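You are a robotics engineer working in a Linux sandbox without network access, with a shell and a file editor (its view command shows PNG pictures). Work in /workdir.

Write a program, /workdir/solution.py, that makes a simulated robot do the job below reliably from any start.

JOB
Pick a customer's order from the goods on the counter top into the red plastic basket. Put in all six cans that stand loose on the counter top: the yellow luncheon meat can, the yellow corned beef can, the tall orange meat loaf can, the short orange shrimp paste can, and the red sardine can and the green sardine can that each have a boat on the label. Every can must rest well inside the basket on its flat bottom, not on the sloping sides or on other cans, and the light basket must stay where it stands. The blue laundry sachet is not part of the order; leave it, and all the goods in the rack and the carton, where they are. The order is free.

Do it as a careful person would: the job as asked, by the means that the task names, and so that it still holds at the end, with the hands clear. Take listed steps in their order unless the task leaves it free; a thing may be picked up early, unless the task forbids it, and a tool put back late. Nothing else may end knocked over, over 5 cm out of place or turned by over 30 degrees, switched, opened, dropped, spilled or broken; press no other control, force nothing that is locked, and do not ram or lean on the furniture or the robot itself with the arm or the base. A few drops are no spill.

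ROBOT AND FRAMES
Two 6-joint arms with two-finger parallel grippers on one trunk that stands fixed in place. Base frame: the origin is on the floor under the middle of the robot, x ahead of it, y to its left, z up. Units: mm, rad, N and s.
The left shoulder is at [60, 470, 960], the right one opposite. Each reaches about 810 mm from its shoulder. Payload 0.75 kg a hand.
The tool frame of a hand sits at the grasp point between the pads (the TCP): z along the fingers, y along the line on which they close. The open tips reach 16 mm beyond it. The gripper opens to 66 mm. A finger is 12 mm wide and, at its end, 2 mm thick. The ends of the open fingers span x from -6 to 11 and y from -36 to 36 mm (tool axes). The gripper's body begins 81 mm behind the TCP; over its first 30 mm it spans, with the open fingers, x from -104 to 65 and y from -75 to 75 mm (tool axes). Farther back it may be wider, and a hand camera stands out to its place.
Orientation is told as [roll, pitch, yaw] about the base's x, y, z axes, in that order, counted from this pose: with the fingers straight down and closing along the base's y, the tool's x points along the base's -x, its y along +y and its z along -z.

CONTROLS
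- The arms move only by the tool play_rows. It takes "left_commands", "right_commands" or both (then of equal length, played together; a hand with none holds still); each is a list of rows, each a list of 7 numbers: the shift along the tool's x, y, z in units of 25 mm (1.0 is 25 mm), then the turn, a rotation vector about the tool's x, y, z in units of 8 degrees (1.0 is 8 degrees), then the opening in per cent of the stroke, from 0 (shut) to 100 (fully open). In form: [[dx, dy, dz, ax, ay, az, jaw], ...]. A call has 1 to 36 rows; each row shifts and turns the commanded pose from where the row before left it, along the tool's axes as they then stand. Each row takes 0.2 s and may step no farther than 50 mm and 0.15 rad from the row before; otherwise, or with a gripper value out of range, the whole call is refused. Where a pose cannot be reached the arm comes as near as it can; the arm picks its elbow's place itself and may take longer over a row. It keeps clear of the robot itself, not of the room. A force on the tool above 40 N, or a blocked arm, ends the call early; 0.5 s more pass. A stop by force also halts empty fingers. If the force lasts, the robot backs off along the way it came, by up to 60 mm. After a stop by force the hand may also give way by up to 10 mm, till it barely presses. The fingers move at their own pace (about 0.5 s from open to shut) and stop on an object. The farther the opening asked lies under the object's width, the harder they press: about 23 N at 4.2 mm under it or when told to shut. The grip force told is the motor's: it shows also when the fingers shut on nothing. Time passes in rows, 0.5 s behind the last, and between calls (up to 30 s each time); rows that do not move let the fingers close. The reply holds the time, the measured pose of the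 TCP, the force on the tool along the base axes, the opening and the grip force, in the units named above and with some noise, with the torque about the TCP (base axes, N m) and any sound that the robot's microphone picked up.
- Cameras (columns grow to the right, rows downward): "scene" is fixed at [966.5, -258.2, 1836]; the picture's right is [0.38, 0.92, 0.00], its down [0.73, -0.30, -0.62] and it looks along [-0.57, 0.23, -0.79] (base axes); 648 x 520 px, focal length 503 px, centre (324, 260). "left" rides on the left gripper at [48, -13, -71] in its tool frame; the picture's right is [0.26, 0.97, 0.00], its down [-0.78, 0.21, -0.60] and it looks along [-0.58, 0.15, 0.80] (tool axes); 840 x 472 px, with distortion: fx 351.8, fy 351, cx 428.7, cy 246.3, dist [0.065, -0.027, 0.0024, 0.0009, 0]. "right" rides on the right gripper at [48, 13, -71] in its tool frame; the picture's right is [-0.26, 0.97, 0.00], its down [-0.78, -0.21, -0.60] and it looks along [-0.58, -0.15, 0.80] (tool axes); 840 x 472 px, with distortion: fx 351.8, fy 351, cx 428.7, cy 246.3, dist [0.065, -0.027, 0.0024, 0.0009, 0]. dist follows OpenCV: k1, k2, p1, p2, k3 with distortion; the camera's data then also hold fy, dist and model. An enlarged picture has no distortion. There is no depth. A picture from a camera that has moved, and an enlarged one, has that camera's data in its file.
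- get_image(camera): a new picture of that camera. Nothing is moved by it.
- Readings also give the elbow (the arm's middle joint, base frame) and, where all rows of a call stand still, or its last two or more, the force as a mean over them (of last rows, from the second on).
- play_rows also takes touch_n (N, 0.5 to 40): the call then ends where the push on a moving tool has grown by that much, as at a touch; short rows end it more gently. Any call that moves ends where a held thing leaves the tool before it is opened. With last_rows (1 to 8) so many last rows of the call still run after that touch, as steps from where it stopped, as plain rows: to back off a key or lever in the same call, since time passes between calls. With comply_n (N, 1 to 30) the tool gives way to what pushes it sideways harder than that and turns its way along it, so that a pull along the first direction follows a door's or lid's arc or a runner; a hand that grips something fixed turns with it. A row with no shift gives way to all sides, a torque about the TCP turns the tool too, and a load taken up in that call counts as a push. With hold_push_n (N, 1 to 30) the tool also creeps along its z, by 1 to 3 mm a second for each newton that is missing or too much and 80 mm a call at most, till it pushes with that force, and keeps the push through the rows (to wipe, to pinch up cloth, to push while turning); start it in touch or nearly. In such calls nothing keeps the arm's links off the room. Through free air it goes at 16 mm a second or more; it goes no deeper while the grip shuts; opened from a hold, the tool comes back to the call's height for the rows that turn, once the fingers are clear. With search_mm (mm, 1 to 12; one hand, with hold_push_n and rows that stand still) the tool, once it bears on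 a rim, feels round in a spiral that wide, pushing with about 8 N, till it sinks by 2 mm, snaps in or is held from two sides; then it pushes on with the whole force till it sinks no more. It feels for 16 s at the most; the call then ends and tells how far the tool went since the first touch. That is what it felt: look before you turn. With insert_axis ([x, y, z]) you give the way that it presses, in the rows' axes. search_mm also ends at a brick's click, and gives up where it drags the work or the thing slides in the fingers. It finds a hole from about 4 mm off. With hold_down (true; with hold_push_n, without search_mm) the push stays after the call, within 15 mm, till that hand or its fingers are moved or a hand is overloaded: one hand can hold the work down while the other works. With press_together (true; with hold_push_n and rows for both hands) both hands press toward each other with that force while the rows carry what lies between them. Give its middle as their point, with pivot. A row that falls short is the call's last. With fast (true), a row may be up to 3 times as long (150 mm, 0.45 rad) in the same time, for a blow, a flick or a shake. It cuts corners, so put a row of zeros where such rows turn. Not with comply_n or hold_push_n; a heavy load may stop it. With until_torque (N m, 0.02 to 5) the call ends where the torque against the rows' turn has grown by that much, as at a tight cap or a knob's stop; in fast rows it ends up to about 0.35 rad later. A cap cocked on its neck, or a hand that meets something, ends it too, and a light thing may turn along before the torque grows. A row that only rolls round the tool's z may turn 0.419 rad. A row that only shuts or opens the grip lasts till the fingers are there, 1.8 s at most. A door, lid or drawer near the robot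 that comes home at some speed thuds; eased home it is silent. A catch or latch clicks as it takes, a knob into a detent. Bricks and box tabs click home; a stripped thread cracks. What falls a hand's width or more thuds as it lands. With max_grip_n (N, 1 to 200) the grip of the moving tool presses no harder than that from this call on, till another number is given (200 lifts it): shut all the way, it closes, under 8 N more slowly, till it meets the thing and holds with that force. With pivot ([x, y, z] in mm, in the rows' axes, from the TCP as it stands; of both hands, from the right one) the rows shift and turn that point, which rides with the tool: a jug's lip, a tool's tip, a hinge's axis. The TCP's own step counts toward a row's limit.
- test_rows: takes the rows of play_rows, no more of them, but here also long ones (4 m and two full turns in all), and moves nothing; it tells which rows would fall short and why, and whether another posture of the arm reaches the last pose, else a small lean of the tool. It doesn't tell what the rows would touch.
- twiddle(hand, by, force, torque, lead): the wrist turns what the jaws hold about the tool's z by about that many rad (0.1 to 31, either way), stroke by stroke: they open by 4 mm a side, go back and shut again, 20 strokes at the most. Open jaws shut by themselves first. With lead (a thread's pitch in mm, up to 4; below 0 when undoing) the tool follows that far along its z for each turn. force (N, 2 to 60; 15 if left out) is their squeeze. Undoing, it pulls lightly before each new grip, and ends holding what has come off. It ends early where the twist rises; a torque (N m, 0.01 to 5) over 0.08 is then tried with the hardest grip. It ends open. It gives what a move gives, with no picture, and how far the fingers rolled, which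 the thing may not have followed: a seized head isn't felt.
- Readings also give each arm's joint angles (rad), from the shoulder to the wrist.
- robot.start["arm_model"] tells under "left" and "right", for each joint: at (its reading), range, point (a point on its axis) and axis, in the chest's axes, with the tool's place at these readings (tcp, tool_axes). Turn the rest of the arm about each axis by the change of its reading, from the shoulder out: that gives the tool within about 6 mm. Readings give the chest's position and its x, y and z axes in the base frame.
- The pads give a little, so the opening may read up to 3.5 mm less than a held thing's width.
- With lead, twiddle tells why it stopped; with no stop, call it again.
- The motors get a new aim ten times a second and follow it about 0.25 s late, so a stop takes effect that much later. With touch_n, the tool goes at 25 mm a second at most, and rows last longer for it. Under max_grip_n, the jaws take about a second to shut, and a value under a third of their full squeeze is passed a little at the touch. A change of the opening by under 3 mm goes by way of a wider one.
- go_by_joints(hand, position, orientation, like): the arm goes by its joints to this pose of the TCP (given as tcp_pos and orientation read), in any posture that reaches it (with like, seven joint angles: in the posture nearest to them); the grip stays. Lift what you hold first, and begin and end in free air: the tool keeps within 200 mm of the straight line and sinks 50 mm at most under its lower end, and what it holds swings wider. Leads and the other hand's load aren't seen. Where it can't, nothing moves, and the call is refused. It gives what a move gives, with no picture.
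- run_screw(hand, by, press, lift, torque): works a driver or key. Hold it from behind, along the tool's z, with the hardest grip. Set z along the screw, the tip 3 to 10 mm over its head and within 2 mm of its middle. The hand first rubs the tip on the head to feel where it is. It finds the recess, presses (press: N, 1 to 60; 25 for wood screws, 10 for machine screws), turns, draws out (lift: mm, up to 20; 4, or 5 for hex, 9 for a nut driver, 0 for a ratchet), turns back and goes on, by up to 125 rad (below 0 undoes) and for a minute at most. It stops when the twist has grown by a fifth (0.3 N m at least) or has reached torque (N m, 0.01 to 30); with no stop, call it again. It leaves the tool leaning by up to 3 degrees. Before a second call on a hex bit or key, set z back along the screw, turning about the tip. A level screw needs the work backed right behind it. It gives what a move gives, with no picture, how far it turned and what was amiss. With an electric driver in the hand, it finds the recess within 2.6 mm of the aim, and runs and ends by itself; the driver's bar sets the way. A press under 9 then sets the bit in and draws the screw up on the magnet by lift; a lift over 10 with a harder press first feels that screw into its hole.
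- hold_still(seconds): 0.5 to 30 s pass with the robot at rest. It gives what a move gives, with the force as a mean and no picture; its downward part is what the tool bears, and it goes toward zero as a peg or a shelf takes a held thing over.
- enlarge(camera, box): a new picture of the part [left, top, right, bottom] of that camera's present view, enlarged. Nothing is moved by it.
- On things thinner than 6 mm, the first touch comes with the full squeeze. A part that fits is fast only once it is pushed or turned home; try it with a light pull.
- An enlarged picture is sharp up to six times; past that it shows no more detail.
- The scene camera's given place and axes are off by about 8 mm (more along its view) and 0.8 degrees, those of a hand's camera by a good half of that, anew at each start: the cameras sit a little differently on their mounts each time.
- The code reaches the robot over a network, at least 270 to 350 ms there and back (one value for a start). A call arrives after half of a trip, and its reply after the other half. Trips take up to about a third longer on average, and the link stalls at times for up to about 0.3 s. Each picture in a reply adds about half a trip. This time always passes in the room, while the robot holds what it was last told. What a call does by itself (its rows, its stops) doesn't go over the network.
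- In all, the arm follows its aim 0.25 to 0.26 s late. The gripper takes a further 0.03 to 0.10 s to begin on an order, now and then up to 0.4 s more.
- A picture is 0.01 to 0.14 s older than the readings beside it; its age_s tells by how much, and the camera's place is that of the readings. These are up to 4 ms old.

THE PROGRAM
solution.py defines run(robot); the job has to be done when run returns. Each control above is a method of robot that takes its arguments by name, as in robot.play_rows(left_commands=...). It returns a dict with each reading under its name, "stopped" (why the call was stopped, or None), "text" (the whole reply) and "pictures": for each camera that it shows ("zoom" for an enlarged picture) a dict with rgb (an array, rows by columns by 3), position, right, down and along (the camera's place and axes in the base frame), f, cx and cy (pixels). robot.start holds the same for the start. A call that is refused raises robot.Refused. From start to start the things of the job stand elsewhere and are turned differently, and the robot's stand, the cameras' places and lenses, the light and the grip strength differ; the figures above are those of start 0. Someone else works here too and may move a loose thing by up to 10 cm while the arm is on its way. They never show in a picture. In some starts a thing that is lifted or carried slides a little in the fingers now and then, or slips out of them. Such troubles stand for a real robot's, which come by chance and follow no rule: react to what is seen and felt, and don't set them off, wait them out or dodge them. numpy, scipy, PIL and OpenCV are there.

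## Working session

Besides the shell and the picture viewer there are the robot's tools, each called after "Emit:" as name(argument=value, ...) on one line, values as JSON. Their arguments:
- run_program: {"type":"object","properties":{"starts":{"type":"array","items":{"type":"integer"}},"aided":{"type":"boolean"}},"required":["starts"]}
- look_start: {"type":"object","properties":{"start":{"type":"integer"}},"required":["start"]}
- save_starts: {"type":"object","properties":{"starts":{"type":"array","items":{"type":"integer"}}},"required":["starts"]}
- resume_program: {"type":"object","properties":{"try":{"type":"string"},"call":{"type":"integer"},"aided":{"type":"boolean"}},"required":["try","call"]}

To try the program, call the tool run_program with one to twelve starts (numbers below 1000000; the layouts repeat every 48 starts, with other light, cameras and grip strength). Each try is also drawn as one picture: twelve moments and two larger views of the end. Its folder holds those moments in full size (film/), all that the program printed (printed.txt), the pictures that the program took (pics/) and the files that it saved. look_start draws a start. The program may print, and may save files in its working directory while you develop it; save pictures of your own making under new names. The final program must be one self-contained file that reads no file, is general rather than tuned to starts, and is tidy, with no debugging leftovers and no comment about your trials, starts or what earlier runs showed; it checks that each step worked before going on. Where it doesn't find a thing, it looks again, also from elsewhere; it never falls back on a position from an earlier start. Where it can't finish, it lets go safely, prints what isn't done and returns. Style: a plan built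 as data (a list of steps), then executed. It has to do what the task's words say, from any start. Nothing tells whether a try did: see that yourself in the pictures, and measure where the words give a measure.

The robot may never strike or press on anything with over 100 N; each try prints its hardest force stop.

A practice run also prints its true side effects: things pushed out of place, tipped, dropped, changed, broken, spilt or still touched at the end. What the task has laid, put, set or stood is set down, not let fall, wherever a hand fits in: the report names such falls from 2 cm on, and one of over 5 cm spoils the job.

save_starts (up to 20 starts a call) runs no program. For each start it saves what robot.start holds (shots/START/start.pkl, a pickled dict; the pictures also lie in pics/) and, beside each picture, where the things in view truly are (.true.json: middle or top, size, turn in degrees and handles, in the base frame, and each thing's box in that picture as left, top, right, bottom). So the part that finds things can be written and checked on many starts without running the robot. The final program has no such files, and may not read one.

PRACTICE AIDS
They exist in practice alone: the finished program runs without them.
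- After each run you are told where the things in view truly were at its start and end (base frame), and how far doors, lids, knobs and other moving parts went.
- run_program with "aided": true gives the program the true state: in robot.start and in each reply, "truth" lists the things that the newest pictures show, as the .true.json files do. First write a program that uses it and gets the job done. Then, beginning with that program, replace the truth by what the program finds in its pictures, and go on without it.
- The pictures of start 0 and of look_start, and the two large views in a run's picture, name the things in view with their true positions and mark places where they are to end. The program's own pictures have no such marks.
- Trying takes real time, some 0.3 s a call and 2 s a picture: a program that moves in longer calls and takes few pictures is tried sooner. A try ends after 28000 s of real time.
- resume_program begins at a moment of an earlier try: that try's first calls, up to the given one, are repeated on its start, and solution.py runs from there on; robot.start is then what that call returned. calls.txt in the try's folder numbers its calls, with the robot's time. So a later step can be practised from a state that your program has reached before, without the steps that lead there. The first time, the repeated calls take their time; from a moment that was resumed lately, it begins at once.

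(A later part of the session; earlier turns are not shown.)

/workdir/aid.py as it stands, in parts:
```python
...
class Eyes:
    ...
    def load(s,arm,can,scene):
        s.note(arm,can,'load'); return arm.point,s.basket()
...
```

```bash
cd /workdir; cat > showlog.py <<'E'
import sys,pickle,numpy as np
np.set_printoptions(suppress=True,precision=1,linewidth=200)
L=pickle.load(open(sys.argv[1]+'/log.pkl','rb')); a,b=int(sys.argv[2]),int(sys.argv[3]); name=sys.argv[4] if len(sys.argv)>4 else None
for e in L:
    if a<=e['n']<=b:
        if e['call']=='play_rows':
            h='left' if 'left_commands' in e['args'] else 'right'; r=e['reply']; rows=np.array(e['args'][h+'_commands'])
            print(e['n'],r['time'],h[0],len(rows),'rows',(rows[:,:3].sum(0)*25),'jaw %.0f'%rows[-1,6],{k:v for k,v in e['args'].items() if 'comm' not in k} or '',r[h+'_tcp_pos'],np.degrees(r[h+'_orientation']),'F',r[h+'_contact_force'],r[h+'_grip_width'],(r['stopped'] or '')[:90])
        else:
            t=e['things'].get(name); print(e['n'],e['call'],e['tag'],t and (t['centre'],t['tilt']))
E
python3 showlog.py runs/008_start10 140 156 green; echo; python3 showlog.py runs/008_start2 132 142 red;  python3 showlog.py runs/008_start14 110 125 'luncheon meat can'; grep -h -E "STOP|SOUND" runs/008*/printed.txt | cut -c1-300
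```

```text
140 get_image open red ([389.0, -186.0, 964.0], 0)
141 228.4 l 5 rows [-13.3   0.  -75.4] jaw 91  [426.6, 152.2, 1078.6] [  0.5  -9.4 -60.3] F [-11.1, 10.1, -8.7] 59.7 
142 get_image left red ([389.0, -186.0, 964.0], 0)
143 230.1 l 2 rows [ -4.1   0.  -23. ] jaw 91  [425.4, 153.5, 1106.8] [  0.7  -9.8 -60.2] F [-17.7, 15.3, -14.6] 59.7 
144 233.5 l 13 rows [ 214.5 -289.6  -50.4] jaw 91  [88.6, 252.0, 1123.8] [  1.   -5.  -83.3] F [1.5, -10.5, 6.7] 59.7 
145 get_image survey ([389.0, -186.0, 964.0], 0)
146 236.2 r 10 rows [-131.9 -218.4   57.6] jaw 100  [454.4, 50.4, 1108.7] [ -0.5 -39.9  52. ] F [-1.3, -0.2, -0.6] 66.0 
147 get_image lid130 green ([389.0, -186.0, 964.0], 0)
148 237.6 r 4 rows [-43.3   0.   65.2] jaw 100  [454.6, 50.6, 1109.2] [ -0.5 -40.   52. ] F [-0.1, -1.0, 0.4] 66.0 
149 get_image lid20 green ([389.0, -186.0, 964.0], 0)
150 246.1 r 36 rows [ 208.2 -138.5  -33.1] jaw 100  [452.0, -173.8, 1001.8] [  1.2 -41.   50.2] F [13.1, 10.1, 4.0] 66.0 
151 247.1 r 1 rows [ 3.  -0.6 -0.5] jaw 100  [450.7, -175.9, 1001.7] [  1.2 -41.2  50.1] F [12.3, 8.8, 5.5] 66.0 
152 get_image lid20 green ([383.0, -195.0, 964.0], 0)
153 250.6 r 11 rows [ 38.8  28.9 -63.7] jaw 100  [386.6, -215.8, 1020.3] [  0.3 -40.8  51.1] F [12.6, 6.9, -0.7] 66.0 
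154 get_image lid20 green ([344.0, -224.0, 965.0], 6)
155 get_image trouble green ([344.0, -224.0, 965.0], 6)
156 252.7 r 2 rows [0. 0. 0.] jaw 100  [386.1, -215.8, 1020.4] [  0.4 -40.8  51. ] F [11.1, 6.1, -1.2] 66.0 

132 234.9 l 2 rows [0. 0. 0.] jaw 0  [579.4, 264.2, 993.3] [  0.7 -27.1  -0.5] F [7.7, -5.2, 8.2] 53.1 
133 237.1 l 7 rows [ -59.    0. -111.] jaw 0  [579.7, 264.6, 1114.7] [  1.  -26.9  -0.6] F [-26.6, 11.1, -17.7] 53.1 
134 241.4 l 17 rows [ -17.  -342.5    9.5] jaw 0  [389.8, -21.0, 1105.1] [ -1.1 -27.7 -78.9] F [-11.3, 15.6, -14.1] 52.7 
135 get_image load red ([389.0, -22.0, 1075.0], 2)
136 243.1 l 2 rows [ 3.5  1.1 11.9] jaw 0  [390.2, -21.9, 1099.4] [ -1.1 -27.3 -79.3] F [-4.4, 5.5, -4.6] 52.7 
137 244.2 l 10 rows [34.8  0.8 70.3] jaw 0 {'touch_n': 7} [389.0, -21.8, 1099.5] [ -0.9 -26.9 -79.5] F [-16.9, 20.2, -15.4] 52.7 stopped in row 2 (left hand): the force on the tool changed by as much as was asked; the c
138 245.9 l 10 rows [34.1  1.8 70.7] jaw 0 {'touch_n': 7} [390.0, -22.0, 1097.2] [ -0.5 -26.  -79.5] F [-14.1, 18.8, -12.8] 52.7 stopped in row 4 (left hand): the force on the tool changed by as much as was asked; the c
139 247.3 l 10 rows [32.3  0.4 69.1] jaw 0 {'touch_n': 7} [389.5, -23.3, 1094.1] [ -0.5 -25.5 -79.5] F [-0.5, 0.8, -1.8] 52.7 stopped in row 2 (left hand): the force on the tool changed by as much as was asked; the c
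140 248.5 l 10 rows [31.4  1.1 66.1] jaw 0 {'touch_n': 7} [389.3, -22.9, 1091.2] [ -0.7 -25.1 -79.6] F [-10.6, 15.4, -11.8] 52.7 stopped in row 2 (left hand): the force on the tool changed by as much as was asked; the c
141 get_image down red ([389.0, -22.0, 1060.0], 2)
142 250.8 l 2 rows [0. 0. 0.] jaw 91  [389.3, -22.6, 1092.1] [ -0.7 -25.1 -79.6] F [-7.7, 8.8, -6.9] 59.6 
110 get_image lid12 luncheon meat can ([401.0, 369.0, 964.0], 0)
111 199.3 l 2 rows [0. 0. 0.] jaw 0  [401.6, 369.2, 996.5] [  0.4 -19.8 -20. ] F [0.5, -0.5, 7.5] 53.5 
112 201.5 l 7 rows [ -43.    -0.  -118.2] jaw 0  [402.4, 368.0, 1108.6] [  0.1 -18.1 -20. ] F [-1.8, 0.4, -8.4] 53.5 
113 204.8 l 12 rows [  16.9 -206.7   -6.2] jaw 0  [378.8, 149.6, 1115.6] [  0.9 -19.8  19.7] F [-10.3, 15.2, -12.5] 52.7 
114 get_image load luncheon meat can ([372.0, 147.0, 1074.0], 4)
115 206.7 l 3 rows [ 8.2 -2.  17.6] jaw 0  [378.8, 145.8, 1094.2] [  1.4 -19.7  19.8] F [4.9, -7.0, 5.7] 52.7 
116 209.1 l 9 rows [24.2  0.9 65.7] jaw 0 {'touch_n': 7} [378.4, 145.8, 1055.9] [  2.5 -19.4  19.4] F [1.8, -1.2, -2.6] 52.7 stopped in row 5 (left hand): the force on the tool changed by as much as was asked; the c
117 210.4 l 4 rows [10.4 -0.6 30. ] jaw 0 {'touch_n': 7} [378.4, 145.8, 1048.4] [  2.6 -19.3  19.3] F [2.8, -3.4, -1.9] 52.7 stopped in row 2 (left hand): the force on the tool changed by as much as was asked; the c
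118 211.6 l 4 rows [ 7.7 -0.7 23. ] jaw 0 {'touch_n': 7} [378.6, 145.5, 1043.3] [  2.5 -19.4  19.1] F [7.7, -11.1, 3.6] 52.7 stopped in row 2 (left hand): the force on the tool changed by as much as was asked; the c
119 213.2 l 3 rows [ 6.2 -0.3 18.1] jaw 0 {'touch_n': 7} [378.1, 145.4, 1022.9] [  2.2 -19.3  19. ] F [8.6, -11.8, 3.2] 52.7 
120 215.1 l 4 rows [ 9.6  0.  29.2] jaw 0 {'touch_n': 7} [377.7, 146.8, 1010.7] [  1.  -19.8  19.5] F [-1.5, 1.6, -2.2] 52.7 stopped in row 4 (left hand): the force on the tool changed by as much as was asked; the c
121 216.4 l 3 rows [ 6.1  0.1 17.4] jaw 0 {'touch_n': 7} [376.9, 147.7, 1011.2] [  1.1 -19.8  19.6] F [-8.1, 9.9, -6.3] 52.7 stopped in row 2 (left hand): the force on the tool changed by as much as was asked; the c
122 217.9 l 3 rows [ 5.8 -1.1 18.1] jaw 0 {'touch_n': 7} [376.2, 148.4, 1011.0] [  1.1 -19.8  19.6] F [-10.0, 12.0, -6.8] 52.8 stopped in row 2 (left hand): the force on the tool changed by as much as was asked; the c
123 219.4 l 3 rows [ 5.4 -2.  18. ] jaw 0 {'touch_n': 7} [376.6, 148.5, 1009.9] [  1.1 -19.8  19.6] F [-8.8, 10.8, -7.4] 52.8 stopped in row 3 (left hand): the force on the tool changed by as much as was asked; the c
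124 get_image down luncheon meat can ([369.0, 147.0, 968.0], 3)
125 221.3 l 2 rows [0. 0. 0.] jaw 91  [377.2, 148.7, 1011.2] [  1.1 -19.8  19.5] F [-7.7, 9.1, -6.1] 59.8 
   SOUND 167 ['heard: thud']
   SOUND 46 ['heard: thud']
   STOP 37 stopped in row 4 (left hand): the force on the tool passed its limit at 40 N (the readings are from after the stop); the commanded pose is now the measured one
```

```bash
cd /workdir; ls; wc -l src/*.py *.py; cat src/p0_head.py src/p1_geom.py
```

```text
__pycache__
aid.py
build.sh
dev.py
lib.py
main.py
mont.py
mot.py
pics
runs
shots
showlog.py
solution.py
src
start0
t1.py
t2.py
t3.py
t4.py
tplan.py
v
   83 src/p0_head.py
  141 src/p1_geom.py
  193 src/p2_plan.py
   97 src/p4_arm.py
  136 src/p5_job.py
   68 aid.py
   16 dev.py
   26 lib.py
  650 main.py
   12 mont.py
   34 mot.py
   10 showlog.py
    3 solution.py
   16 t1.py
   25 t2.py
   10 t3.py
   13 t4.py
    7 tplan.py
 1540 total
"""Picks the six loose cans from the counter top into the red basket.

The counter is surveyed in pictures, a list of moves is planned from a model of
the arms and hands, and the moves are carried out one by one under the eye of
the hand cameras. After every move the counter is surveyed again, and the rest
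of the list is planned anew from what is seen.
"""
from dataclasses import dataclass, replace
from functools import lru_cache

import cv2
import numpy as np
from scipy.spatial.transform import Rotation

# Sizes, in mm.
COUNTER_Z = 920.0
CAN_R = 27.0
TALL, SHORT = 87.5, 54.0
FLOOR_Z = COUNTER_Z + 3.0           # the basket's flat bottom
FLOOR_AXES = (125.0, 92.0)
RIM_AXES = (134.5, 100.0)
RIM_R = 3.5
RIM_Z = COUNTER_Z + 86.0
HANDLE_Z = RIM_Z + 8.0              # the handle lies folded on the rim
CARTON_HALF = (95.0, 125.0)
CARTON_Z = COUNTER_Z + 103.0
FLAP = 95.0

SHOULDER = {"left": np.array([60.0, 470.0, 960.0]), "right": np.array([60.0, -470.0, 960.0])}
HANDS = tuple(SHOULDER)
ARM = 605.8                         # shoulder to wrist, stretched
REACH = 594.0                       # as far as it is stretched here
HAND = 200.0                        # wrist to TCP
STROKE = 66.0
UP = np.array([0.0, 0.0, 1.0])

ORDER = ("yellow", "yellow", "orange", "short", "red", "green")


@dataclass(eq=False)
class Can:
    kind: str
    xy: np.ndarray
    packed: bool = False

    @property
    def height(self):
        return SHORT if self.kind == "short" else TALL

    @property
    def top(self):
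        return (FLOOR_Z if self.packed else COUNTER_Z) + self.height


@dataclass
class Scene:
    """What stands on the counter; basket and carton are (x, y, yaw)."""
    basket: np.ndarray
    cans: list
    carton: np.ndarray = None
    sachet: np.ndarray = None

    @property
    def loose(self):
        return [can for can in self.cans if not can.packed]

    @property
    def packed(self):
        return [can for can in self.cans if can.packed]


@dataclass
class Move:
    """One step of the plan: a hand takes a can and stands it somewhere else."""
    can: Can
    hand: str
    tilt: float
    pick_yaw: float
    goal: np.ndarray
    goal_yaw: float
    into_basket: bool


# ---------------------------------------------------------------- geometry

def heading(yaw):
    yaw = np.asarray(yaw)
    return np.stack([np.cos(yaw), np.sin(yaw)], -1)


def turned(xy, yaw):
    x, y, c, s = xy[..., 0], xy[..., 1], np.cos(yaw), np.sin(yaw)
    return np.stack([c * x - s * y, s * x + c * y], -1)


def at_height(xy, z):
    xy = np.asarray(xy, float)
    return np.concatenate([xy, np.broadcast_to(z, xy.shape[:-1])[..., None]], -1)


def length(v):
    return np.linalg.norm(v, axis=-1)


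def wrap(angle):
    return (angle + np.pi) % (2 * np.pi) - np.pi


def oval(pose, axes, count):
    ring = heading(np.linspace(0, 2 * np.pi, count, endpoint=False)) * axes
    return pose[:2] + turned(ring, pose[2])


def depth_inside(pose, axes, xy):
    """How far points lie inside an oval (negative outside)."""
    local = turned(xy - pose[:2], -pose[2]) / axes
    edge = oval(pose, axes, 180)
    return np.sign(1 - length(local)) * length(xy[..., None, :] - edge).min(-1)


def tool_axes(yaw, tilt):
    """The fingers lean by `tilt` from straight down toward `yaw`, and close level."""
    return Rotation.from_euler("xyz", [0, -tilt, yaw]).as_matrix() @ np.diag([-1.0, 1.0, -1.0])


def bearing(hand, xy):
    offset = xy[..., :2] - SHOULDER[hand][:2]
    return np.arctan2(offset[..., 1], offset[..., 0])


def stretch(hand, tcp, yaw, tilt, strict=True):
    """Shoulder-to-wrist distance of a pose; if strict, beyond reach where the posture is cramped."""
    level = heading(yaw) * np.sin(tilt)[..., None]
    offset = tcp[..., :2] - HAND * level - SHOULDER[hand][:2]
    out, rise = length(offset), tcp[..., 2] + HAND * np.cos(tilt) - SHOULDER[hand][2]
    span = np.hypot(out, rise)
    slope = np.arctan2(rise, out) - np.arccos(np.minimum(span / ARM, 1))
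    along = (offset * level).sum(-1) / out
    bend = np.cos(slope) * along - np.sin(slope) * np.cos(tilt)
    good = (out > 110) & (along > -0.05) & (bend < 0.96) & (bend > -0.53)
    return np.where(good | (not strict), span, 2 * ARM)


def block(low, high):
    """Points that fill a box."""
    axes = [np.linspace(a, b, int(abs(b - a) / 1.4) + 2) for a, b in zip(low, high)]
    return np.stack(np.meshgrid(*axes, indexing="ij"), -1).reshape(-1, 3)


@lru_cache(None)
def hand_points(opening):
    """Points on the skin of a hand, in its tool frame."""
    boxes = [((-55, -75, -110), (25, 75, -81)),         # body
             ((40, -27, -90), (65, 27, -66)),           # camera, of either hand
             ((-104, -25, -140), (-55, 25, -88)),       # block on the far side
             ((-35, -35, -235), (35, 35, -110))]        # wrist
    for z in np.arange(16, -81, -1.5):
        grown = min((16 - z) / 66, 1)
        for side in (-1, 1):
            boxes.append(((-6 - 18 * grown, side * opening / 2, z),
                          (11 + 16 * grown, side * (opening / 2 + 2.5 + 22 * grown), z)))
    skins = []
    for low, high in boxes:
        points = block(low, high)
        skins.append(points[((points == low) | (points == high)).any(1)])
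    return np.vstack(skins)


GAP_CELL, GAP_HALF = 2.0, 120


@lru_cache(None)
def underside(tilt, opening):
    """Height of a hand's underside over the TCP, as a map seen from above."""
    points = hand_points(opening) @ tool_axes(0, tilt).T
    cell = np.clip(np.rint(points[:, :2] / GAP_CELL).astype(int) + GAP_HALF, 0, 2 * GAP_HALF)
    heights = np.full((2 * GAP_HALF + 1,) * 2, 1e3)
    np.minimum.at(heights, tuple(cell.T), points[:, 2])
    return heights


@lru_cache(None)
def gap_table(tilt, opening, radius, rise):
    """Gap between a hand and a post whose top is `rise` over the TCP, by the post's place.

    Parts far from the TCP count as larger, since the hand's lean is not known well.
    """
    heights = underside(tilt, opening)
    table = np.full(heights.shape, 60.0, np.float32)
    for above in range(-24, 41, 2):
        solid = (heights <= rise + above).astype(np.uint8)
        if solid.any():
            outside, inside = (cv2.distanceTransform(m, cv2.DIST_L2, 5) for m in (1 - solid, solid))
            aside = (outside - np.maximum(inside - 1, 0)) * GAP_CELL - radius
            gap = np.hypot(np.maximum(aside, 0), max(above, 0)) + np.minimum(np.maximum(aside, above), 0)
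            table = np.minimum(table, gap)
    far = length(np.moveaxis(np.indices(table.shape), 0, -1) - GAP_HALF) * GAP_CELL
    return table - (0.05 * np.maximum(far - radius - 40, 0)).astype(np.float32)


def hand_gap(xy, z, yaw, tilt, opening, posts, radius, top):
    """Smallest gap between a hand that comes down to (xy, z) and a set of like posts."""
    table = gap_table(float(tilt), opening, radius, round(top - z))
    local = turned((posts - xy[..., None, :]).astype(np.float32), np.float32(-yaw))
    cell = np.clip(np.rint(local / GAP_CELL).astype(int) + GAP_HALF, 0, 2 * GAP_HALF)
    return table[cell[..., 0], cell[..., 1]].min(-1)


def carton_posts(carton):
    """The outline of the carton with its open flaps, seen from above."""
    x, y = CARTON_HALF
    corners = np.array([(x, -y - FLAP), (-x, -y - FLAP), (-x, -y), (-x - 36, -y), (-x - 36, y),
                        (-x, y), (-x, y + FLAP), (x, y + FLAP)])
    edges = [np.linspace(a, b, int(length(b - a) / 8) + 2) for a, b in zip(corners, corners[1:])]
    return carton[:2] + turned(np.vstack(edges), carton[2])


def carton_gap(carton, xy):
    """Distance from points to that outline (negative within it)."""
    outline = carton_posts(carton).astype(np.float32)
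    gaps = [-cv2.pointPolygonTest(outline, (float(x), float(y)), True) for x, y in xy.reshape(-1, 2)]
    return np.reshape(gaps, xy.shape[:-1])
```

```bash
cd /workdir; cat src/p2_plan.py
```

```text
# ---------------------------------------------------------------- planning

TILTS = np.radians([10, 20, 28, 35, 41, 47, 53])
YAWS = np.radians(np.arange(-120, 121, 10))
GRIP_DEPTH = 10.0       # of the TCP under the lid
RELEASE = 60.0          # opening for letting go in the basket
HOVER_Z = HANDLE_Z + 20 # of a carried can's foot
SLOT_CELL = 3.0
RELAY_COST = 0.25
HOPELESS = 50.0


def risk(gap):
    return np.exp(np.minimum(-gap / 4.0, 8)).astype(np.float32)


def reach_cost(hand, xy, z, height):
    """Cost (..., tilt, yaw) of gripping at z and of holding the can high over that place."""
    xy, tilt, yaw = xy[..., None, None, :], TILTS[:, None], YAWS[None, :]
    low = stretch(hand, at_height(xy, z), yaw, tilt)
    arm, lean = height - GRIP_DEPTH, np.radians(10)
    high = stretch(hand, at_height(xy - heading(yaw) * arm * np.sin(lean), HOVER_Z + arm), yaw, tilt + lean)
    askew = wrap(yaw - bearing(hand, xy))
    return (0.3 * risk((REACH - low) * 0.5) + 0.15 * risk((REACH - high) * 0.5)
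            + 0.01 * askew ** 2 + 0.05 * (tilt - 0.5) ** 2).astype(np.float32)


def gap_cost(xy, z, opening, posts, radius, top):
    """Cost (..., tilt, yaw) of a hand's nearness to posts."""
    gaps = [[hand_gap(xy, z, yaw, tilt, opening, posts, radius, top) for yaw in YAWS] for tilt in TILTS]
    return 0.5 * risk(np.moveaxis(np.array(gaps), (0, 1), (-2, -1)))


def counter_cost(scene, xy, height):
    """Cost (..., hand, tilt, yaw) of an open hand at a can on the counter, other cans apart."""
    z = COUNTER_Z + height - GRIP_DEPTH
    cost = gap_cost(xy, z, STROKE, oval(scene.basket, RIM_AXES, 72), RIM_R, HANDLE_Z)
    if scene.carton is not None:
        cost = cost + gap_cost(xy, z, STROKE, carton_posts(scene.carton), 2.0, CARTON_Z)
    return np.stack([cost + reach_cost(hand, xy, z, height) for hand in HANDS], -3)


def neighbour_cost(xy, height, other):
    z = COUNTER_Z + height - GRIP_DEPTH
    return gap_cost(xy, z, STROKE, other.xy[None], CAN_R, other.top)[..., None, :, :]


@lru_cache(None)
def packing_cost(height, other_height):
    """Cost (dx, dy, tilt, yaw) of standing a can beside another one in the basket."""
    cells = np.arange(-50, 51) * SLOT_CELL
    offset = np.stack(np.meshgrid(cells, cells, indexing="ij"), -1)
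    cost = gap_cost(offset, height - GRIP_DEPTH, RELEASE, np.zeros((1, 2)), CAN_R, other_height)
    return cost + risk(length(offset) - 2 * CAN_R)[..., None, None]


@lru_cache(4)
def basket_cost(x, y, yaw):
    """The grid of places in a basket, and the cost (place, hand, tilt, yaw) for either height."""
    basket, cells = np.array([x, y, yaw]), np.arange(-32, 33)
    grid = np.stack(np.meshgrid(cells, cells, indexing="ij"), -1)
    wall = depth_inside(basket, FLOOR_AXES, basket[:2] + grid * SLOT_CELL) - CAN_R
    inside = wall > 6
    index = np.where(inside, np.cumsum(inside).reshape(inside.shape) - 1, -1)
    xy, costs = basket[:2] + grid[inside] * SLOT_CELL, {}
    for height in (TALL, SHORT):
        z = FLOOR_Z + height - GRIP_DEPTH
        cost = gap_cost(xy, z, RELEASE, oval(basket, RIM_AXES, 72), RIM_R, HANDLE_Z - 3)
        cost += 1.5 * risk(wall[inside])[:, None, None]
        costs[height] = np.stack([cost + reach_cost(hand, xy, z, height) for hand in HANDS], 1)
    return grid[inside], index, costs


class Planner:
    """Finds the order, hands, grips and places that keep the widest gaps all round."""

    def __init__(self, scene, rng):
        self.scene, self.rng, self.cans = scene, rng, scene.loose
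        self.cells, self.index, costs = basket_cost(*scene.basket)
        self.short = np.array([can.height == SHORT for can in self.cans], int)
        self.pair = np.array([[packing_cost(a, b) for b in (TALL, SHORT)] for a in (TALL, SHORT)])
        self.slot = np.array([costs[TALL], costs[SHORT]])
        for can in scene.packed:
            cell = np.rint((can.xy - scene.basket[:2]) / SLOT_CELL).astype(int)
            dx, dy = np.clip(self.cells - cell + 50, 0, 100).T
            self.slot += self.pair[:, int(can.height == SHORT), dx, dy][:, :, None]
        # pick[can, cans still there as bits] is the cost (hand, tilt, yaw) of taking that can.
        count = len(self.cans)
        self.pick = np.zeros((count, 2 ** count, 2, len(TILTS), len(YAWS)), np.float32)
        for i, can in enumerate(self.cans):
            self.pick[i] = counter_cost(scene, can.xy, can.height)
            for j, other in enumerate(self.cans):
                if j != i:
                    self.pick[i, np.arange(2 ** count) >> j & 1 == 1] += neighbour_cost(can.xy, can.height, other)
        self.direct = self.pick.min(-1)
        self.fetch = np.minimum(self.direct, RELAY_COST + self.direct.min((-2, -1), keepdims=True))

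    def steps(self, order, slots):
        """For a batch of plans, yields each step's can, the cans left and the placing cost."""
        left = np.full(len(order), 2 ** len(self.cans) - 1)
        for k in range(len(self.cans)):
            can, beside = order[:, k], 0
            for j in range(k):
                dx, dy = np.clip(self.cells[slots[:, k]] - self.cells[slots[:, j]] + 50, 0, 100).T
                beside = beside + self.pair[self.short[can], self.short[order[:, j]], dx, dy][:, None]
            yield can, left, self.slot[self.short[can], slots[:, k]] + beside
            left = left - 2 ** can

    def cost(self, order, slots):
        return sum((self.fetch[can, left] + place.min(-1)).min((1, 2))
                   for can, left, place in self.steps(order, slots))

    def vary(self, order, slots, spread):
        rng, rows, count = self.rng, np.arange(len(order)), len(self.cans)
        order, slots = order.copy(), slots.copy()
        a, b = rng.integers(count, size=(2, len(order)))
        for genes in (order, slots):
            swap = rows[rng.random(len(rows)) < 0.2]
            genes[swap, a[swap]], genes[swap, b[swap]] = genes[swap, b[swap]], genes[swap, a[swap]]
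        jump = rng.normal(size=(*slots.shape, 2)) * (rng.random((*slots.shape, 1)) < 0.4)
        cell = np.rint(self.cells[slots] + jump * spread * rng.random((len(rows), 1, 1))).astype(int)
        moved = self.index[tuple(np.moveaxis(np.clip(cell + 32, 0, 64), -1, 0))]
        return order, np.where(moved < 0, slots, moved)

    def search(self, tribes=300):
        """Anneals many plans side by side; the worse half gives way to the better now and then."""
        rng, count = self.rng, len(self.cans)
        order = np.argsort(rng.random((tribes, count)), 1)
        slots = rng.integers(len(self.cells), size=(tribes, count))
        cost, rounds = self.cost(order, slots), 120 * count
        for turn in range(rounds):
            heat = 1 - turn / rounds
            new_order, new_slots = self.vary(order, slots, 1.5 + 14 * heat ** 2)
            new_cost = self.cost(new_order, new_slots)
            take = new_cost < cost * np.exp(0.1 * heat * rng.exponential(size=tribes))
            order[take], slots[take], cost[take] = new_order[take], new_slots[take], new_cost[take]
            if turn % (rounds // 8) == rounds // 8 - 1:
                best = np.argsort(cost)[np.arange(tribes) % (tribes // 2)]
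                order, slots, cost = order[best], slots[best], cost[best]
        best = cost.argmin()
        self.best_cost = cost[best]
        return order[best:best + 1], slots[best:best + 1]

    def relay(self, can, pick, place, others):
        """Two moves: onto a free spot of the counter, and from there into the basket."""
        spots = free_spots(self.scene, others)
        cost = counter_cost(self.scene, spots, can.height)
        for other in others:
            cost = cost + neighbour_cost(spots, can.height, other)
        first = (cost.min(-1) + pick.min(-1)).reshape(len(spots), -1)
        second = (cost.min(-1) + place.min(-1)).reshape(len(spots), -1)
        spot = (first.min(1) + second.min(1) + 1e-4 * length(spots - can.xy)).argmin()
        hand, tilt = divmod(first[spot].argmin(), len(TILTS))
        move = Move(can, HANDS[hand], TILTS[tilt], YAWS[pick[hand, tilt].argmin()],
                    spots[spot], YAWS[cost[spot, hand, tilt].argmin()], False)
        self.relay_cost = first[spot].min(), second[spot].min()
        return move, cost[spot]

    def plan(self):
        order, slots = self.search()
        moves = []
        for k, (i, left, place) in enumerate(self.steps(order, slots)):
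            i, left, place = i[0], left[0], place[0]
            can, pick = self.cans[i], self.pick[i, left]
            if (self.fetch[i, left] + place.min(-1)).min() < (self.direct[i, left] + place.min(-1)).min():
                others = [other for j, other in enumerate(self.cans) if j != i and left >> j & 1]
                move, pick = self.relay(can, pick, place, others)
                moves.append(move)
                can = replace(can, xy=move.goal)
            hand, tilt = divmod((pick.min(-1) + place.min(-1)).argmin(), len(TILTS))
            goal = self.scene.basket[:2] + self.cells[slots[0, k]] * SLOT_CELL
            moves.append(Move(can, HANDS[hand], TILTS[tilt], YAWS[pick[hand, tilt].argmin()],
                              goal, YAWS[place[hand, tilt].argmin()], True))
            moves[-1].costs = pick[hand, tilt].min(), place[hand, tilt].min()
        return moves


def free_spots(scene, others):
    """Bare places on the counter: amid the things that stand on it, and clear of them all."""
    feet = [oval(scene.basket, FLOOR_AXES, 24)] + [oval(np.r_[can.xy, 0], CAN_R, 8) for can in scene.cans]
    hull = cv2.convexHull(np.vstack(feet).astype(np.float32))
    spots = np.mgrid[200:760:12, -560:700:12].reshape(2, -1).T.astype(float)
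    spots = spots[[cv2.pointPolygonTest(hull, tuple(spot), True) > CAN_R for spot in spots]]
    free = depth_inside(scene.basket, RIM_AXES, spots) < -CAN_R - 20
    for other in others:
        free &= length(spots - other.xy) > 2 * CAN_R + 20
    if scene.carton is not None:
        free &= carton_gap(scene.carton, spots) > CAN_R + 25
    if scene.sachet is not None:
        free &= length(spots - scene.sachet) > CAN_R + 75
    return spots[free]
```

```bash
cd /workdir; cat src/p4_arm.py src/p5_job.py; cat aid.py dev.py showlog.py
```

```text
# ---------------------------------------------------------------- moving

class Trouble(Exception):
    """A step did not go as planned."""


class Arm:
    """Steers a point that rides with the tool: the TCP, or the foot of a held can."""

    def __init__(self, robot, hand):
        self.robot, self.hand, self.reading = robot, hand, robot.start
        _, pitch, yaw = self.read("orientation")
        self.tcp, self.yaw, self.tilt = self.read("tcp_pos"), yaw, -pitch    # as commanded
        self.upright = self.tilt        # the tilt before leaning out for reach
        self.point = np.zeros(3)
        self.opening = STROKE

    def read(self, name):
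        return np.array(self.reading[f"{self.hand}_{name}"], float)

    @property
    def axes(self):
        return Rotation.from_euler("xyz", self.read("orientation")).as_matrix() @ tool_axes(0, 0)

    @property
    def place(self):
        """Where the steered point is, by the readings."""
        return self.read("tcp_pos") + self.axes @ self.point

    @property
    def aim(self):
        """Where the steered point was told to be."""
        return self.tcp + tool_axes(self.yaw, self.tilt) @ self.point

    def leaning_out(self, place, yaw, tilt):
        """The pose that has the point at a place, leaning out no more than the reach needs."""
        tilts = tilt + np.radians(np.arange(0, 25, 0.25))
        x, y, z = self.point
        flat = np.stack([z * np.sin(tilts) - x * np.cos(tilts), np.full_like(tilts, y)], -1)
        tcps = place - at_height(turned(flat, yaw), -x * np.sin(tilts) - z * np.cos(tilts))
        best = np.maximum(stretch(self.hand, tcps, yaw, tilts, strict=False), REACH).argmin()
        return np.r_[tcps[best], yaw, tilts[best], tilt]

    def path(self, place, yaw, tilt, speed):
        """Poses along an arc round the shoulder, one for each row."""
        shoulder = SHOULDER[self.hand][:2]
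        start, end = (np.r_[length(p[:2] - shoulder), bearing(self.hand, p), p[2], a, b]
                      for p, a, b in ((self.aim, self.yaw, self.upright), (place, yaw, tilt)))
        way = end - start
        far = length(np.r_[way[0], way[1] * max(start[0], end[0]), way[2]])
        count = int(max(far / (0.2 * speed), length(way[3:]) / 0.09)) + 1
        while True:
            share = np.linspace(0, 1, count + 1)[1:]
            share -= 0.5 * np.sin(2 * np.pi * share) / (2 * np.pi)
            poses = np.array([np.r_[self.tcp, self.yaw, self.tilt, self.upright]] + [
                self.leaning_out(np.r_[shoulder + r * heading(a), z], b, c)
                for r, a, z, b, c in start + share[:, None] * way])
            steps = np.diff(poses, axis=0)
            if count > 100 or (length(steps[:, :3]).max() < 48 and length(steps[:, 3:5]).max() < 0.14):
                return poses
            count += 2

    def play(self, poses, **options):
        """Plays the poses as rows; returns why the arm stopped early, or None."""
        for first in range(0, len(poses) - 1, 36):
            part, rows = poses[first:first + 37], []
            for a, b in zip(part, part[1:]):
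                axes = tool_axes(*a[3:5])
                turn = Rotation.from_matrix(axes.T @ tool_axes(*b[3:5])).as_rotvec()
                rows.append(np.r_[axes.T @ (b[:3] - a[:3]) / 25, turn / np.radians(8),
                                  100 * self.opening / STROKE].tolist())
            self.reading = self.robot.play_rows(**{f"{self.hand}_commands": rows}, **options)
            stopped, end = self.reading["stopped"], part[-1]
            if stopped:
                fine = np.linspace(part[:-1], part[1:], 30).reshape(-1, 6)
                read = np.r_[self.read("tcp_pos"), self.read("orientation")[[2, 1]] * (1, -1)]
                end = fine[length((fine[:, :5] - read) * (1, 1, 1, 30, 30)).argmin()]
            self.tcp, (self.yaw, self.tilt, self.upright) = end[:3], end[3:]
            if stopped:
                return stopped
        return None

    def go(self, place, yaw=None, tilt=None, speed=150, **options):
        yaw, tilt = self.yaw if yaw is None else yaw, self.upright if tilt is None else tilt
        return self.play(self.path(np.asarray(place, float), yaw, tilt, speed), **options)

    def shift(self, by, speed=40, **options):
        return self.go(self.aim + by, speed=speed, **options)

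    def grip(self, opening):
        self.opening = opening
        self.play(np.tile(np.r_[self.tcp, self.yaw, self.tilt, self.upright], (3, 1)))

    def holds(self):
        return self.opening == 0 and 2 * CAN_R - 8 < self.read("grip_width") < 2 * CAN_R + 4


# ---------------------------------------------------------------- the job

CRUISE_Z = 1120.0       # of the TCP of an empty hand


class Picker:
    def __init__(self, robot):
        self.rng = np.random.default_rng(0)
        self.arms = {hand: Arm(robot, hand) for hand in HANDS}
        self.eyes = Eyes(robot, self.rng)

    def travel(self, arm, place, yaw=None, tilt=None, speed=150):
        """A move through free air. Friction alone can stop one, so it is taken up again."""
        holding = arm.holds()
        for _ in range(3):
            stopped = arm.go(place, yaw, tilt, speed)
            if holding and not arm.holds():
                raise Trouble("the can slipped out of the fingers")
            if not stopped:
                return
            speed = min(speed, 60)
        raise Trouble(f"the {arm.hand} arm was stopped: {stopped}")

    def rise(self, arm, z):
        """Straight up, till the readings show that height."""
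        for extra in (12, 5, 5):
            if arm.place[2] < z - 4:
                self.travel(arm, arm.aim + UP * (z - arm.place[2] + extra), speed=90)

    def park(self, arm):
        """Up and aside, over the robot's own base and out of the scene camera's way."""
        self.rise(arm, CRUISE_Z - 30)
        yaw = -1.45 if arm.hand == "left" else 1.45
        self.travel(arm, np.r_[SHOULDER[arm.hand][:2] + 215 * heading(yaw), CRUISE_Z], yaw, 0.1, speed=220)

    def take(self, arm, move):
        """Finds the can with the hand camera, grips it and lifts it."""
        can, yaw, tilt = move.can, move.pick_yaw, move.tilt
        lid = np.r_[can.xy, can.top]
        view = min(tilt, 0.6, max(length(can.xy - SHOULDER[arm.hand][:2]) - 220, 50) / 250)
        arm.opening = STROKE
        self.travel(arm, np.r_[can.xy - heading(yaw) * (20 + 100 * view), CRUISE_Z - 20], yaw, view, speed=220)
        lid = self.eyes.lid(arm, can, lid, 130)
        if lid is None or length(lid[:2] - can.xy) > 40:
            raise Trouble(f"the {can.kind} can is not where it was")
        self.travel(arm, lid + UP * 55, yaw, tilt, speed=100)
        for height in (32, 32, 32, -GRIP_DEPTH, -GRIP_DEPTH):
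            pass
        for _ in range(4):
            lid = self.eyes.lid(arm, can, lid, 20)
            if lid is None:
                raise Trouble(f"the {can.kind} can is not where it was")
            miss = lid + UP * 32 - arm.place
            ahead, aside = turned(miss[:2], -yaw)
            if abs(aside) < 2.5 and abs(ahead) < 5 and abs(miss[2]) < 8:
                break
            arm.shift(miss)
        arm.shift(lid - UP * GRIP_DEPTH - arm.place)
        for _ in range(3):
            lid = self.eyes.lid(arm, can, lid, 12)
            if lid is None:
                raise Trouble(f"the {can.kind} can is not between the fingers")
            miss = lid - UP * GRIP_DEPTH - arm.place
            ahead, aside = turned(miss[:2], -yaw)
            if abs(aside) < 4 and abs(ahead) < 6 and -2.5 < miss[2] < 5:
                break
            arm.shift(miss)
        arm.grip(0)
        if not arm.holds():
            raise Trouble(f"the fingers missed the {can.kind} can")
        arm.point = arm.axes.T @ (lid - UP * can.height - arm.read("tcp_pos"))
        arm.point[1] = 0
        self.rise(arm, HOVER_Z)

    def lower(self, arm, foot):
        """Down with the held can till it stands; False if it lands on something higher."""
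        self.travel(arm, arm.aim + np.r_[foot[:2], HANDLE_Z + 6] - arm.place, speed=40)
        for z in (foot[2] + 25, foot[2] - 7):
            for _ in range(4):
                before = arm.place[2]
                stopped = arm.shift(np.r_[foot[:2], z] - arm.place, touch_n=7)
                if not arm.holds():
                    raise Trouble("the can slipped out of the fingers")
                if arm.place[2] < max(z, foot[2]) + 6:
                    break
            else:
                return False
        return True

    def stand(self, arm, move, scene):
        """Carries the held can to its goal and stands it there."""
        goal = move.goal
        self.travel(arm, np.r_[goal, arm.aim[2]], move.goal_yaw, speed=110)
        self.rise(arm, HOVER_Z - 5)
        for _ in range(3):
            arm.point, basket = self.eyes.load(arm, move.can, scene)
            if move.into_basket:
                goal = basket[:2] + turned(move.goal - scene.basket[:2], basket[2] - scene.basket[2])
            if length(goal - arm.place[:2]) < 5:
                break
            arm.shift(np.r_[goal - arm.place[:2], 0])
        if not self.lower(arm, np.r_[goal, FLOOR_Z if move.into_basket else COUNTER_Z]):
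            print('BLOCKED')
        self.eyes.note(arm, move.can, 'down')
        arm.grip(RELEASE if move.into_basket else STROKE)
        self.eyes.note(arm, move.can, 'open')
        arm.point = np.zeros(3)
        self.rise(arm, HANDLE_Z + 50)
        self.eyes.note(arm, move.can, 'left')

    def work(self):
        for arm in self.arms.values():
            self.park(arm)
        for _ in range(12):
            scene = self.eyes.survey()
            if not scene.loose:
                return
            plan = Planner(scene, self.rng).plan()
            for move in plan[:1 if plan[0].into_basket else 2]:
                arm = self.arms[move.hand]
                try:
                    self.eyes.begin(move, scene)
                    self.take(arm, move)
                    self.stand(arm, move, scene)
                except Trouble as trouble:
                    print(trouble)
                    self.eyes.note(arm, move.can, 'trouble')
                    arm.grip(STROKE)
                    arm.point = np.zeros(3)
                    self.park(arm)
                    break
                self.park(arm)


def run(robot):
    Picker(robot).work()
import sys, pickle, numpy as np, dev
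sys.path.insert(0,'/workdir')
import main as M
np.set_printoptions(suppress=True,precision=1,linewidth=200)
class Spy:
    def __init__(s,robot):
        s.robot=robot; s.start=robot.start; s.Refused=robot.Refused; s.n=0; s.log=[]; s.things={}; s.absorb(robot.start); s.tag=''; s.t=0
    def absorb(s,r):
        T=r.get('truth',[]); b=[t for t in T if t['name']=='plastic basket']
        if b: s.things['basket']=b[0]
        c=dev.carton_of(T)
        if c is not None: s.things['carton']=c
        for t in T:
            if t['name'].endswith(' can') and 'fish' not in t['name']:
                n=t['name']
                if n.startswith('boat'):
                    if 'red' not in s.things and t['centre'][1]>s.things['basket']['centre'][1]: n='red'
                    elif 'green' not in s.things and t['centre'][1]<s.things['basket']['centre'][1]: n='green'
                    else:
                        two=[u for u in T if u['name']==t['name']]
                        d=lambda u,k: np.linalg.norm(np.array(u['centre'])-s.things[k]['centre']) if k in s.things else 1e4
                        n=min(('red','green'),key=lambda k:d(t,k))
                        if len(two)==2:
                            o=[u for u in two if u is not t][0]
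                            if d(o,n)<d(t,n): n='green' if n=='red' else 'red'
                s.things[n]=t
    def __getattr__(s,name):
        def f(**k):
            r=getattr(s.robot,name)(**k); s.n+=1; s.absorb(r); s.t=r.get('time',s.t)
            e={a:b for a,b in r.items() if a not in('pictures','text','truth')}
            s.log.append(dict(n=s.n,call=name,args=k,reply=e,things=dict(s.things),tag=s.tag,pics={c:{a:b for a,b in p.items() if a!='rgb'} for c,p in r.get('pictures',{}).items()}))
            if r.get('stopped') and 'changed by as much' not in r['stopped']: print('   STOP',s.n,r['stopped'])
            snd=[l for l in r['text'].split('\n') if 'sound' in l or 'heard' in l]
            if snd: print('   SOUND',s.n,snd)
            return r
        return f
    def save(s): pickle.dump(s.log,open('log.pkl','wb'))
def cans(spy): return {n:t for n,t in spy.things.items() if n not in('basket','carton')}
class Eyes:
    def __init__(s,robot,rng): s.r=robot
    def basket(s):
        b=s.r.things['basket']; return np.array([*b['centre'][:2],np.radians(b['yaw'])])
    def survey(s):
        s.r.tag='survey'; s.r.get_image(camera='scene'); b=s.basket(); out=[]
        for n,t in cans(s.r).items():
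            xy=np.array(t['centre'][:2]); c=M.Can(dev.KIND.get(n,n),xy,bool(M.depth_inside(b,M.FLOOR_AXES,xy)>0)); c.name=n
            if t['tilt']>20: print('TIPPED',t)
            if t['tilt']>20 and not c.packed: continue
            out.append(c)
        return M.Scene(b,out,s.r.things.get('carton'))
    def begin(s,move,scene):
        s.name=getattr(move.can,'name',None) or s.name; s.move=move
        print('MOVE',s.r.n,'t',s.r.t,s.name,move.hand,move.can.xy,'tilt %.0f'%np.degrees(move.tilt),'->',move.goal,move.into_basket,np.round(getattr(move,'costs',0),2).tolist())
    def lid(s,arm,can,guess,radius):
        s.r.tag='lid%d %s'%(radius,s.name); s.r.get_image(camera=arm.hand); t=s.r.things[s.name]
        lid=np.r_[t['centre'][:2],t['centre'][2]+can.height/2]
        print('   lid',s.r.n,np.r_[M.turned((lid-arm.place)[:2],-arm.yaw),(lid-arm.place)[2]])
        return lid if np.linalg.norm(lid-guess)<radius+10 else None
    def load(s,arm,can,scene):
        s.note(arm,can,'load'); return arm.point,s.basket()
    def note(s,arm,can,tag):
        s.r.tag=tag+' '+s.name; s.r.get_image(camera=arm.hand); t=s.r.things[s.name]
        foot=np.array(t['centre'])-M.UP*can.height/2
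        print('  ',tag,s.r.n,'true-read',foot-arm.place,'true-goal',foot[:2]-s.move.goal,'footz %.0f'%t['foot_top_z'][0],'tilt',t['tilt'],'lean %.0f'%np.degrees(arm.tilt-arm.upright),'w',arm.read('grip_width'),'F',arm.read('contact_force'),'basket',s.r.things['basket']['centre'][:2])
def run(robot):
    M.Eyes=Eyes; spy=Spy(robot)
    try: M.run(spy)
    finally: spy.save()
import json, numpy as np
KIND={'luncheon meat can':'yellow','corned beef can':'yellow','meat loaf can':'orange','shrimp paste can':'short'}
def carton_of(things):
    for t in things:
        if t['name']=='sardine carton': return np.array([*t['centre'][:2],0.])
        if t['name']=='sardine carton front flap': return np.array([t['centre'][0]+112,t['centre'][1],0.])
        if t['name']=='card drawer': return np.array([t['centre'][0]+257,t['centre'][1]-32,0.])
CARTON={0:(805,400),4:(805,400),5:(755,400),8:(755,400)}
def true_scene(M,s):
    allt=sum((json.load(open(f'/workdir/shots/{s}/pics/000_{c}.true.json'))['things'] for c in ('scene','left','right')),[])
    b=[t for t in allt if t['name']=='plastic basket'][0]
    cans={(t['name'],*t['centre'][:2]) for t in allt if t['name'].endswith(' can') and 'fish' not in t['name']}
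    cs=[M.Can(KIND.get(n,'red' if y>b['centre'][1] else 'green'),np.array([x,y])) for n,x,y in sorted(cans)]
    car=carton_of(allt)
    if car is None and s in CARTON: car=np.array([*CARTON[s],0.])
    return M.Scene(np.array([*b['centre'][:2],np.radians(b['yaw'])]),cs,car)
import sys,pickle,numpy as np
np.set_printoptions(suppress=True,precision=1,linewidth=200)
L=pickle.load(open(sys.argv[1]+'/log.pkl','rb')); a,b=int(sys.argv[2]),int(sys.argv[3]); name=sys.argv[4] if len(sys.argv)>4 else None
for e in L:
    if a<=e['n']<=b:
        if e['call']=='play_rows':
            h='left' if 'left_commands' in e['args'] else 'right'; r=e['reply']; rows=np.array(e['args'][h+'_commands'])
            print(e['n'],r['time'],h[0],len(rows),'rows',(rows[:,:3].sum(0)*25),'jaw %.0f'%rows[-1,6],{k:v for k,v in e['args'].items() if 'comm' not in k} or '',r[h+'_tcp_pos'],np.degrees(r[h+'_orientation']),'F',r[h+'_contact_force'],r[h+'_grip_width'],(r['stopped'] or '')[:90])
        else:
            t=e['things'].get(name); print(e['n'],e['call'],e['tag'],t and (t['centre'],t['tilt']))
```

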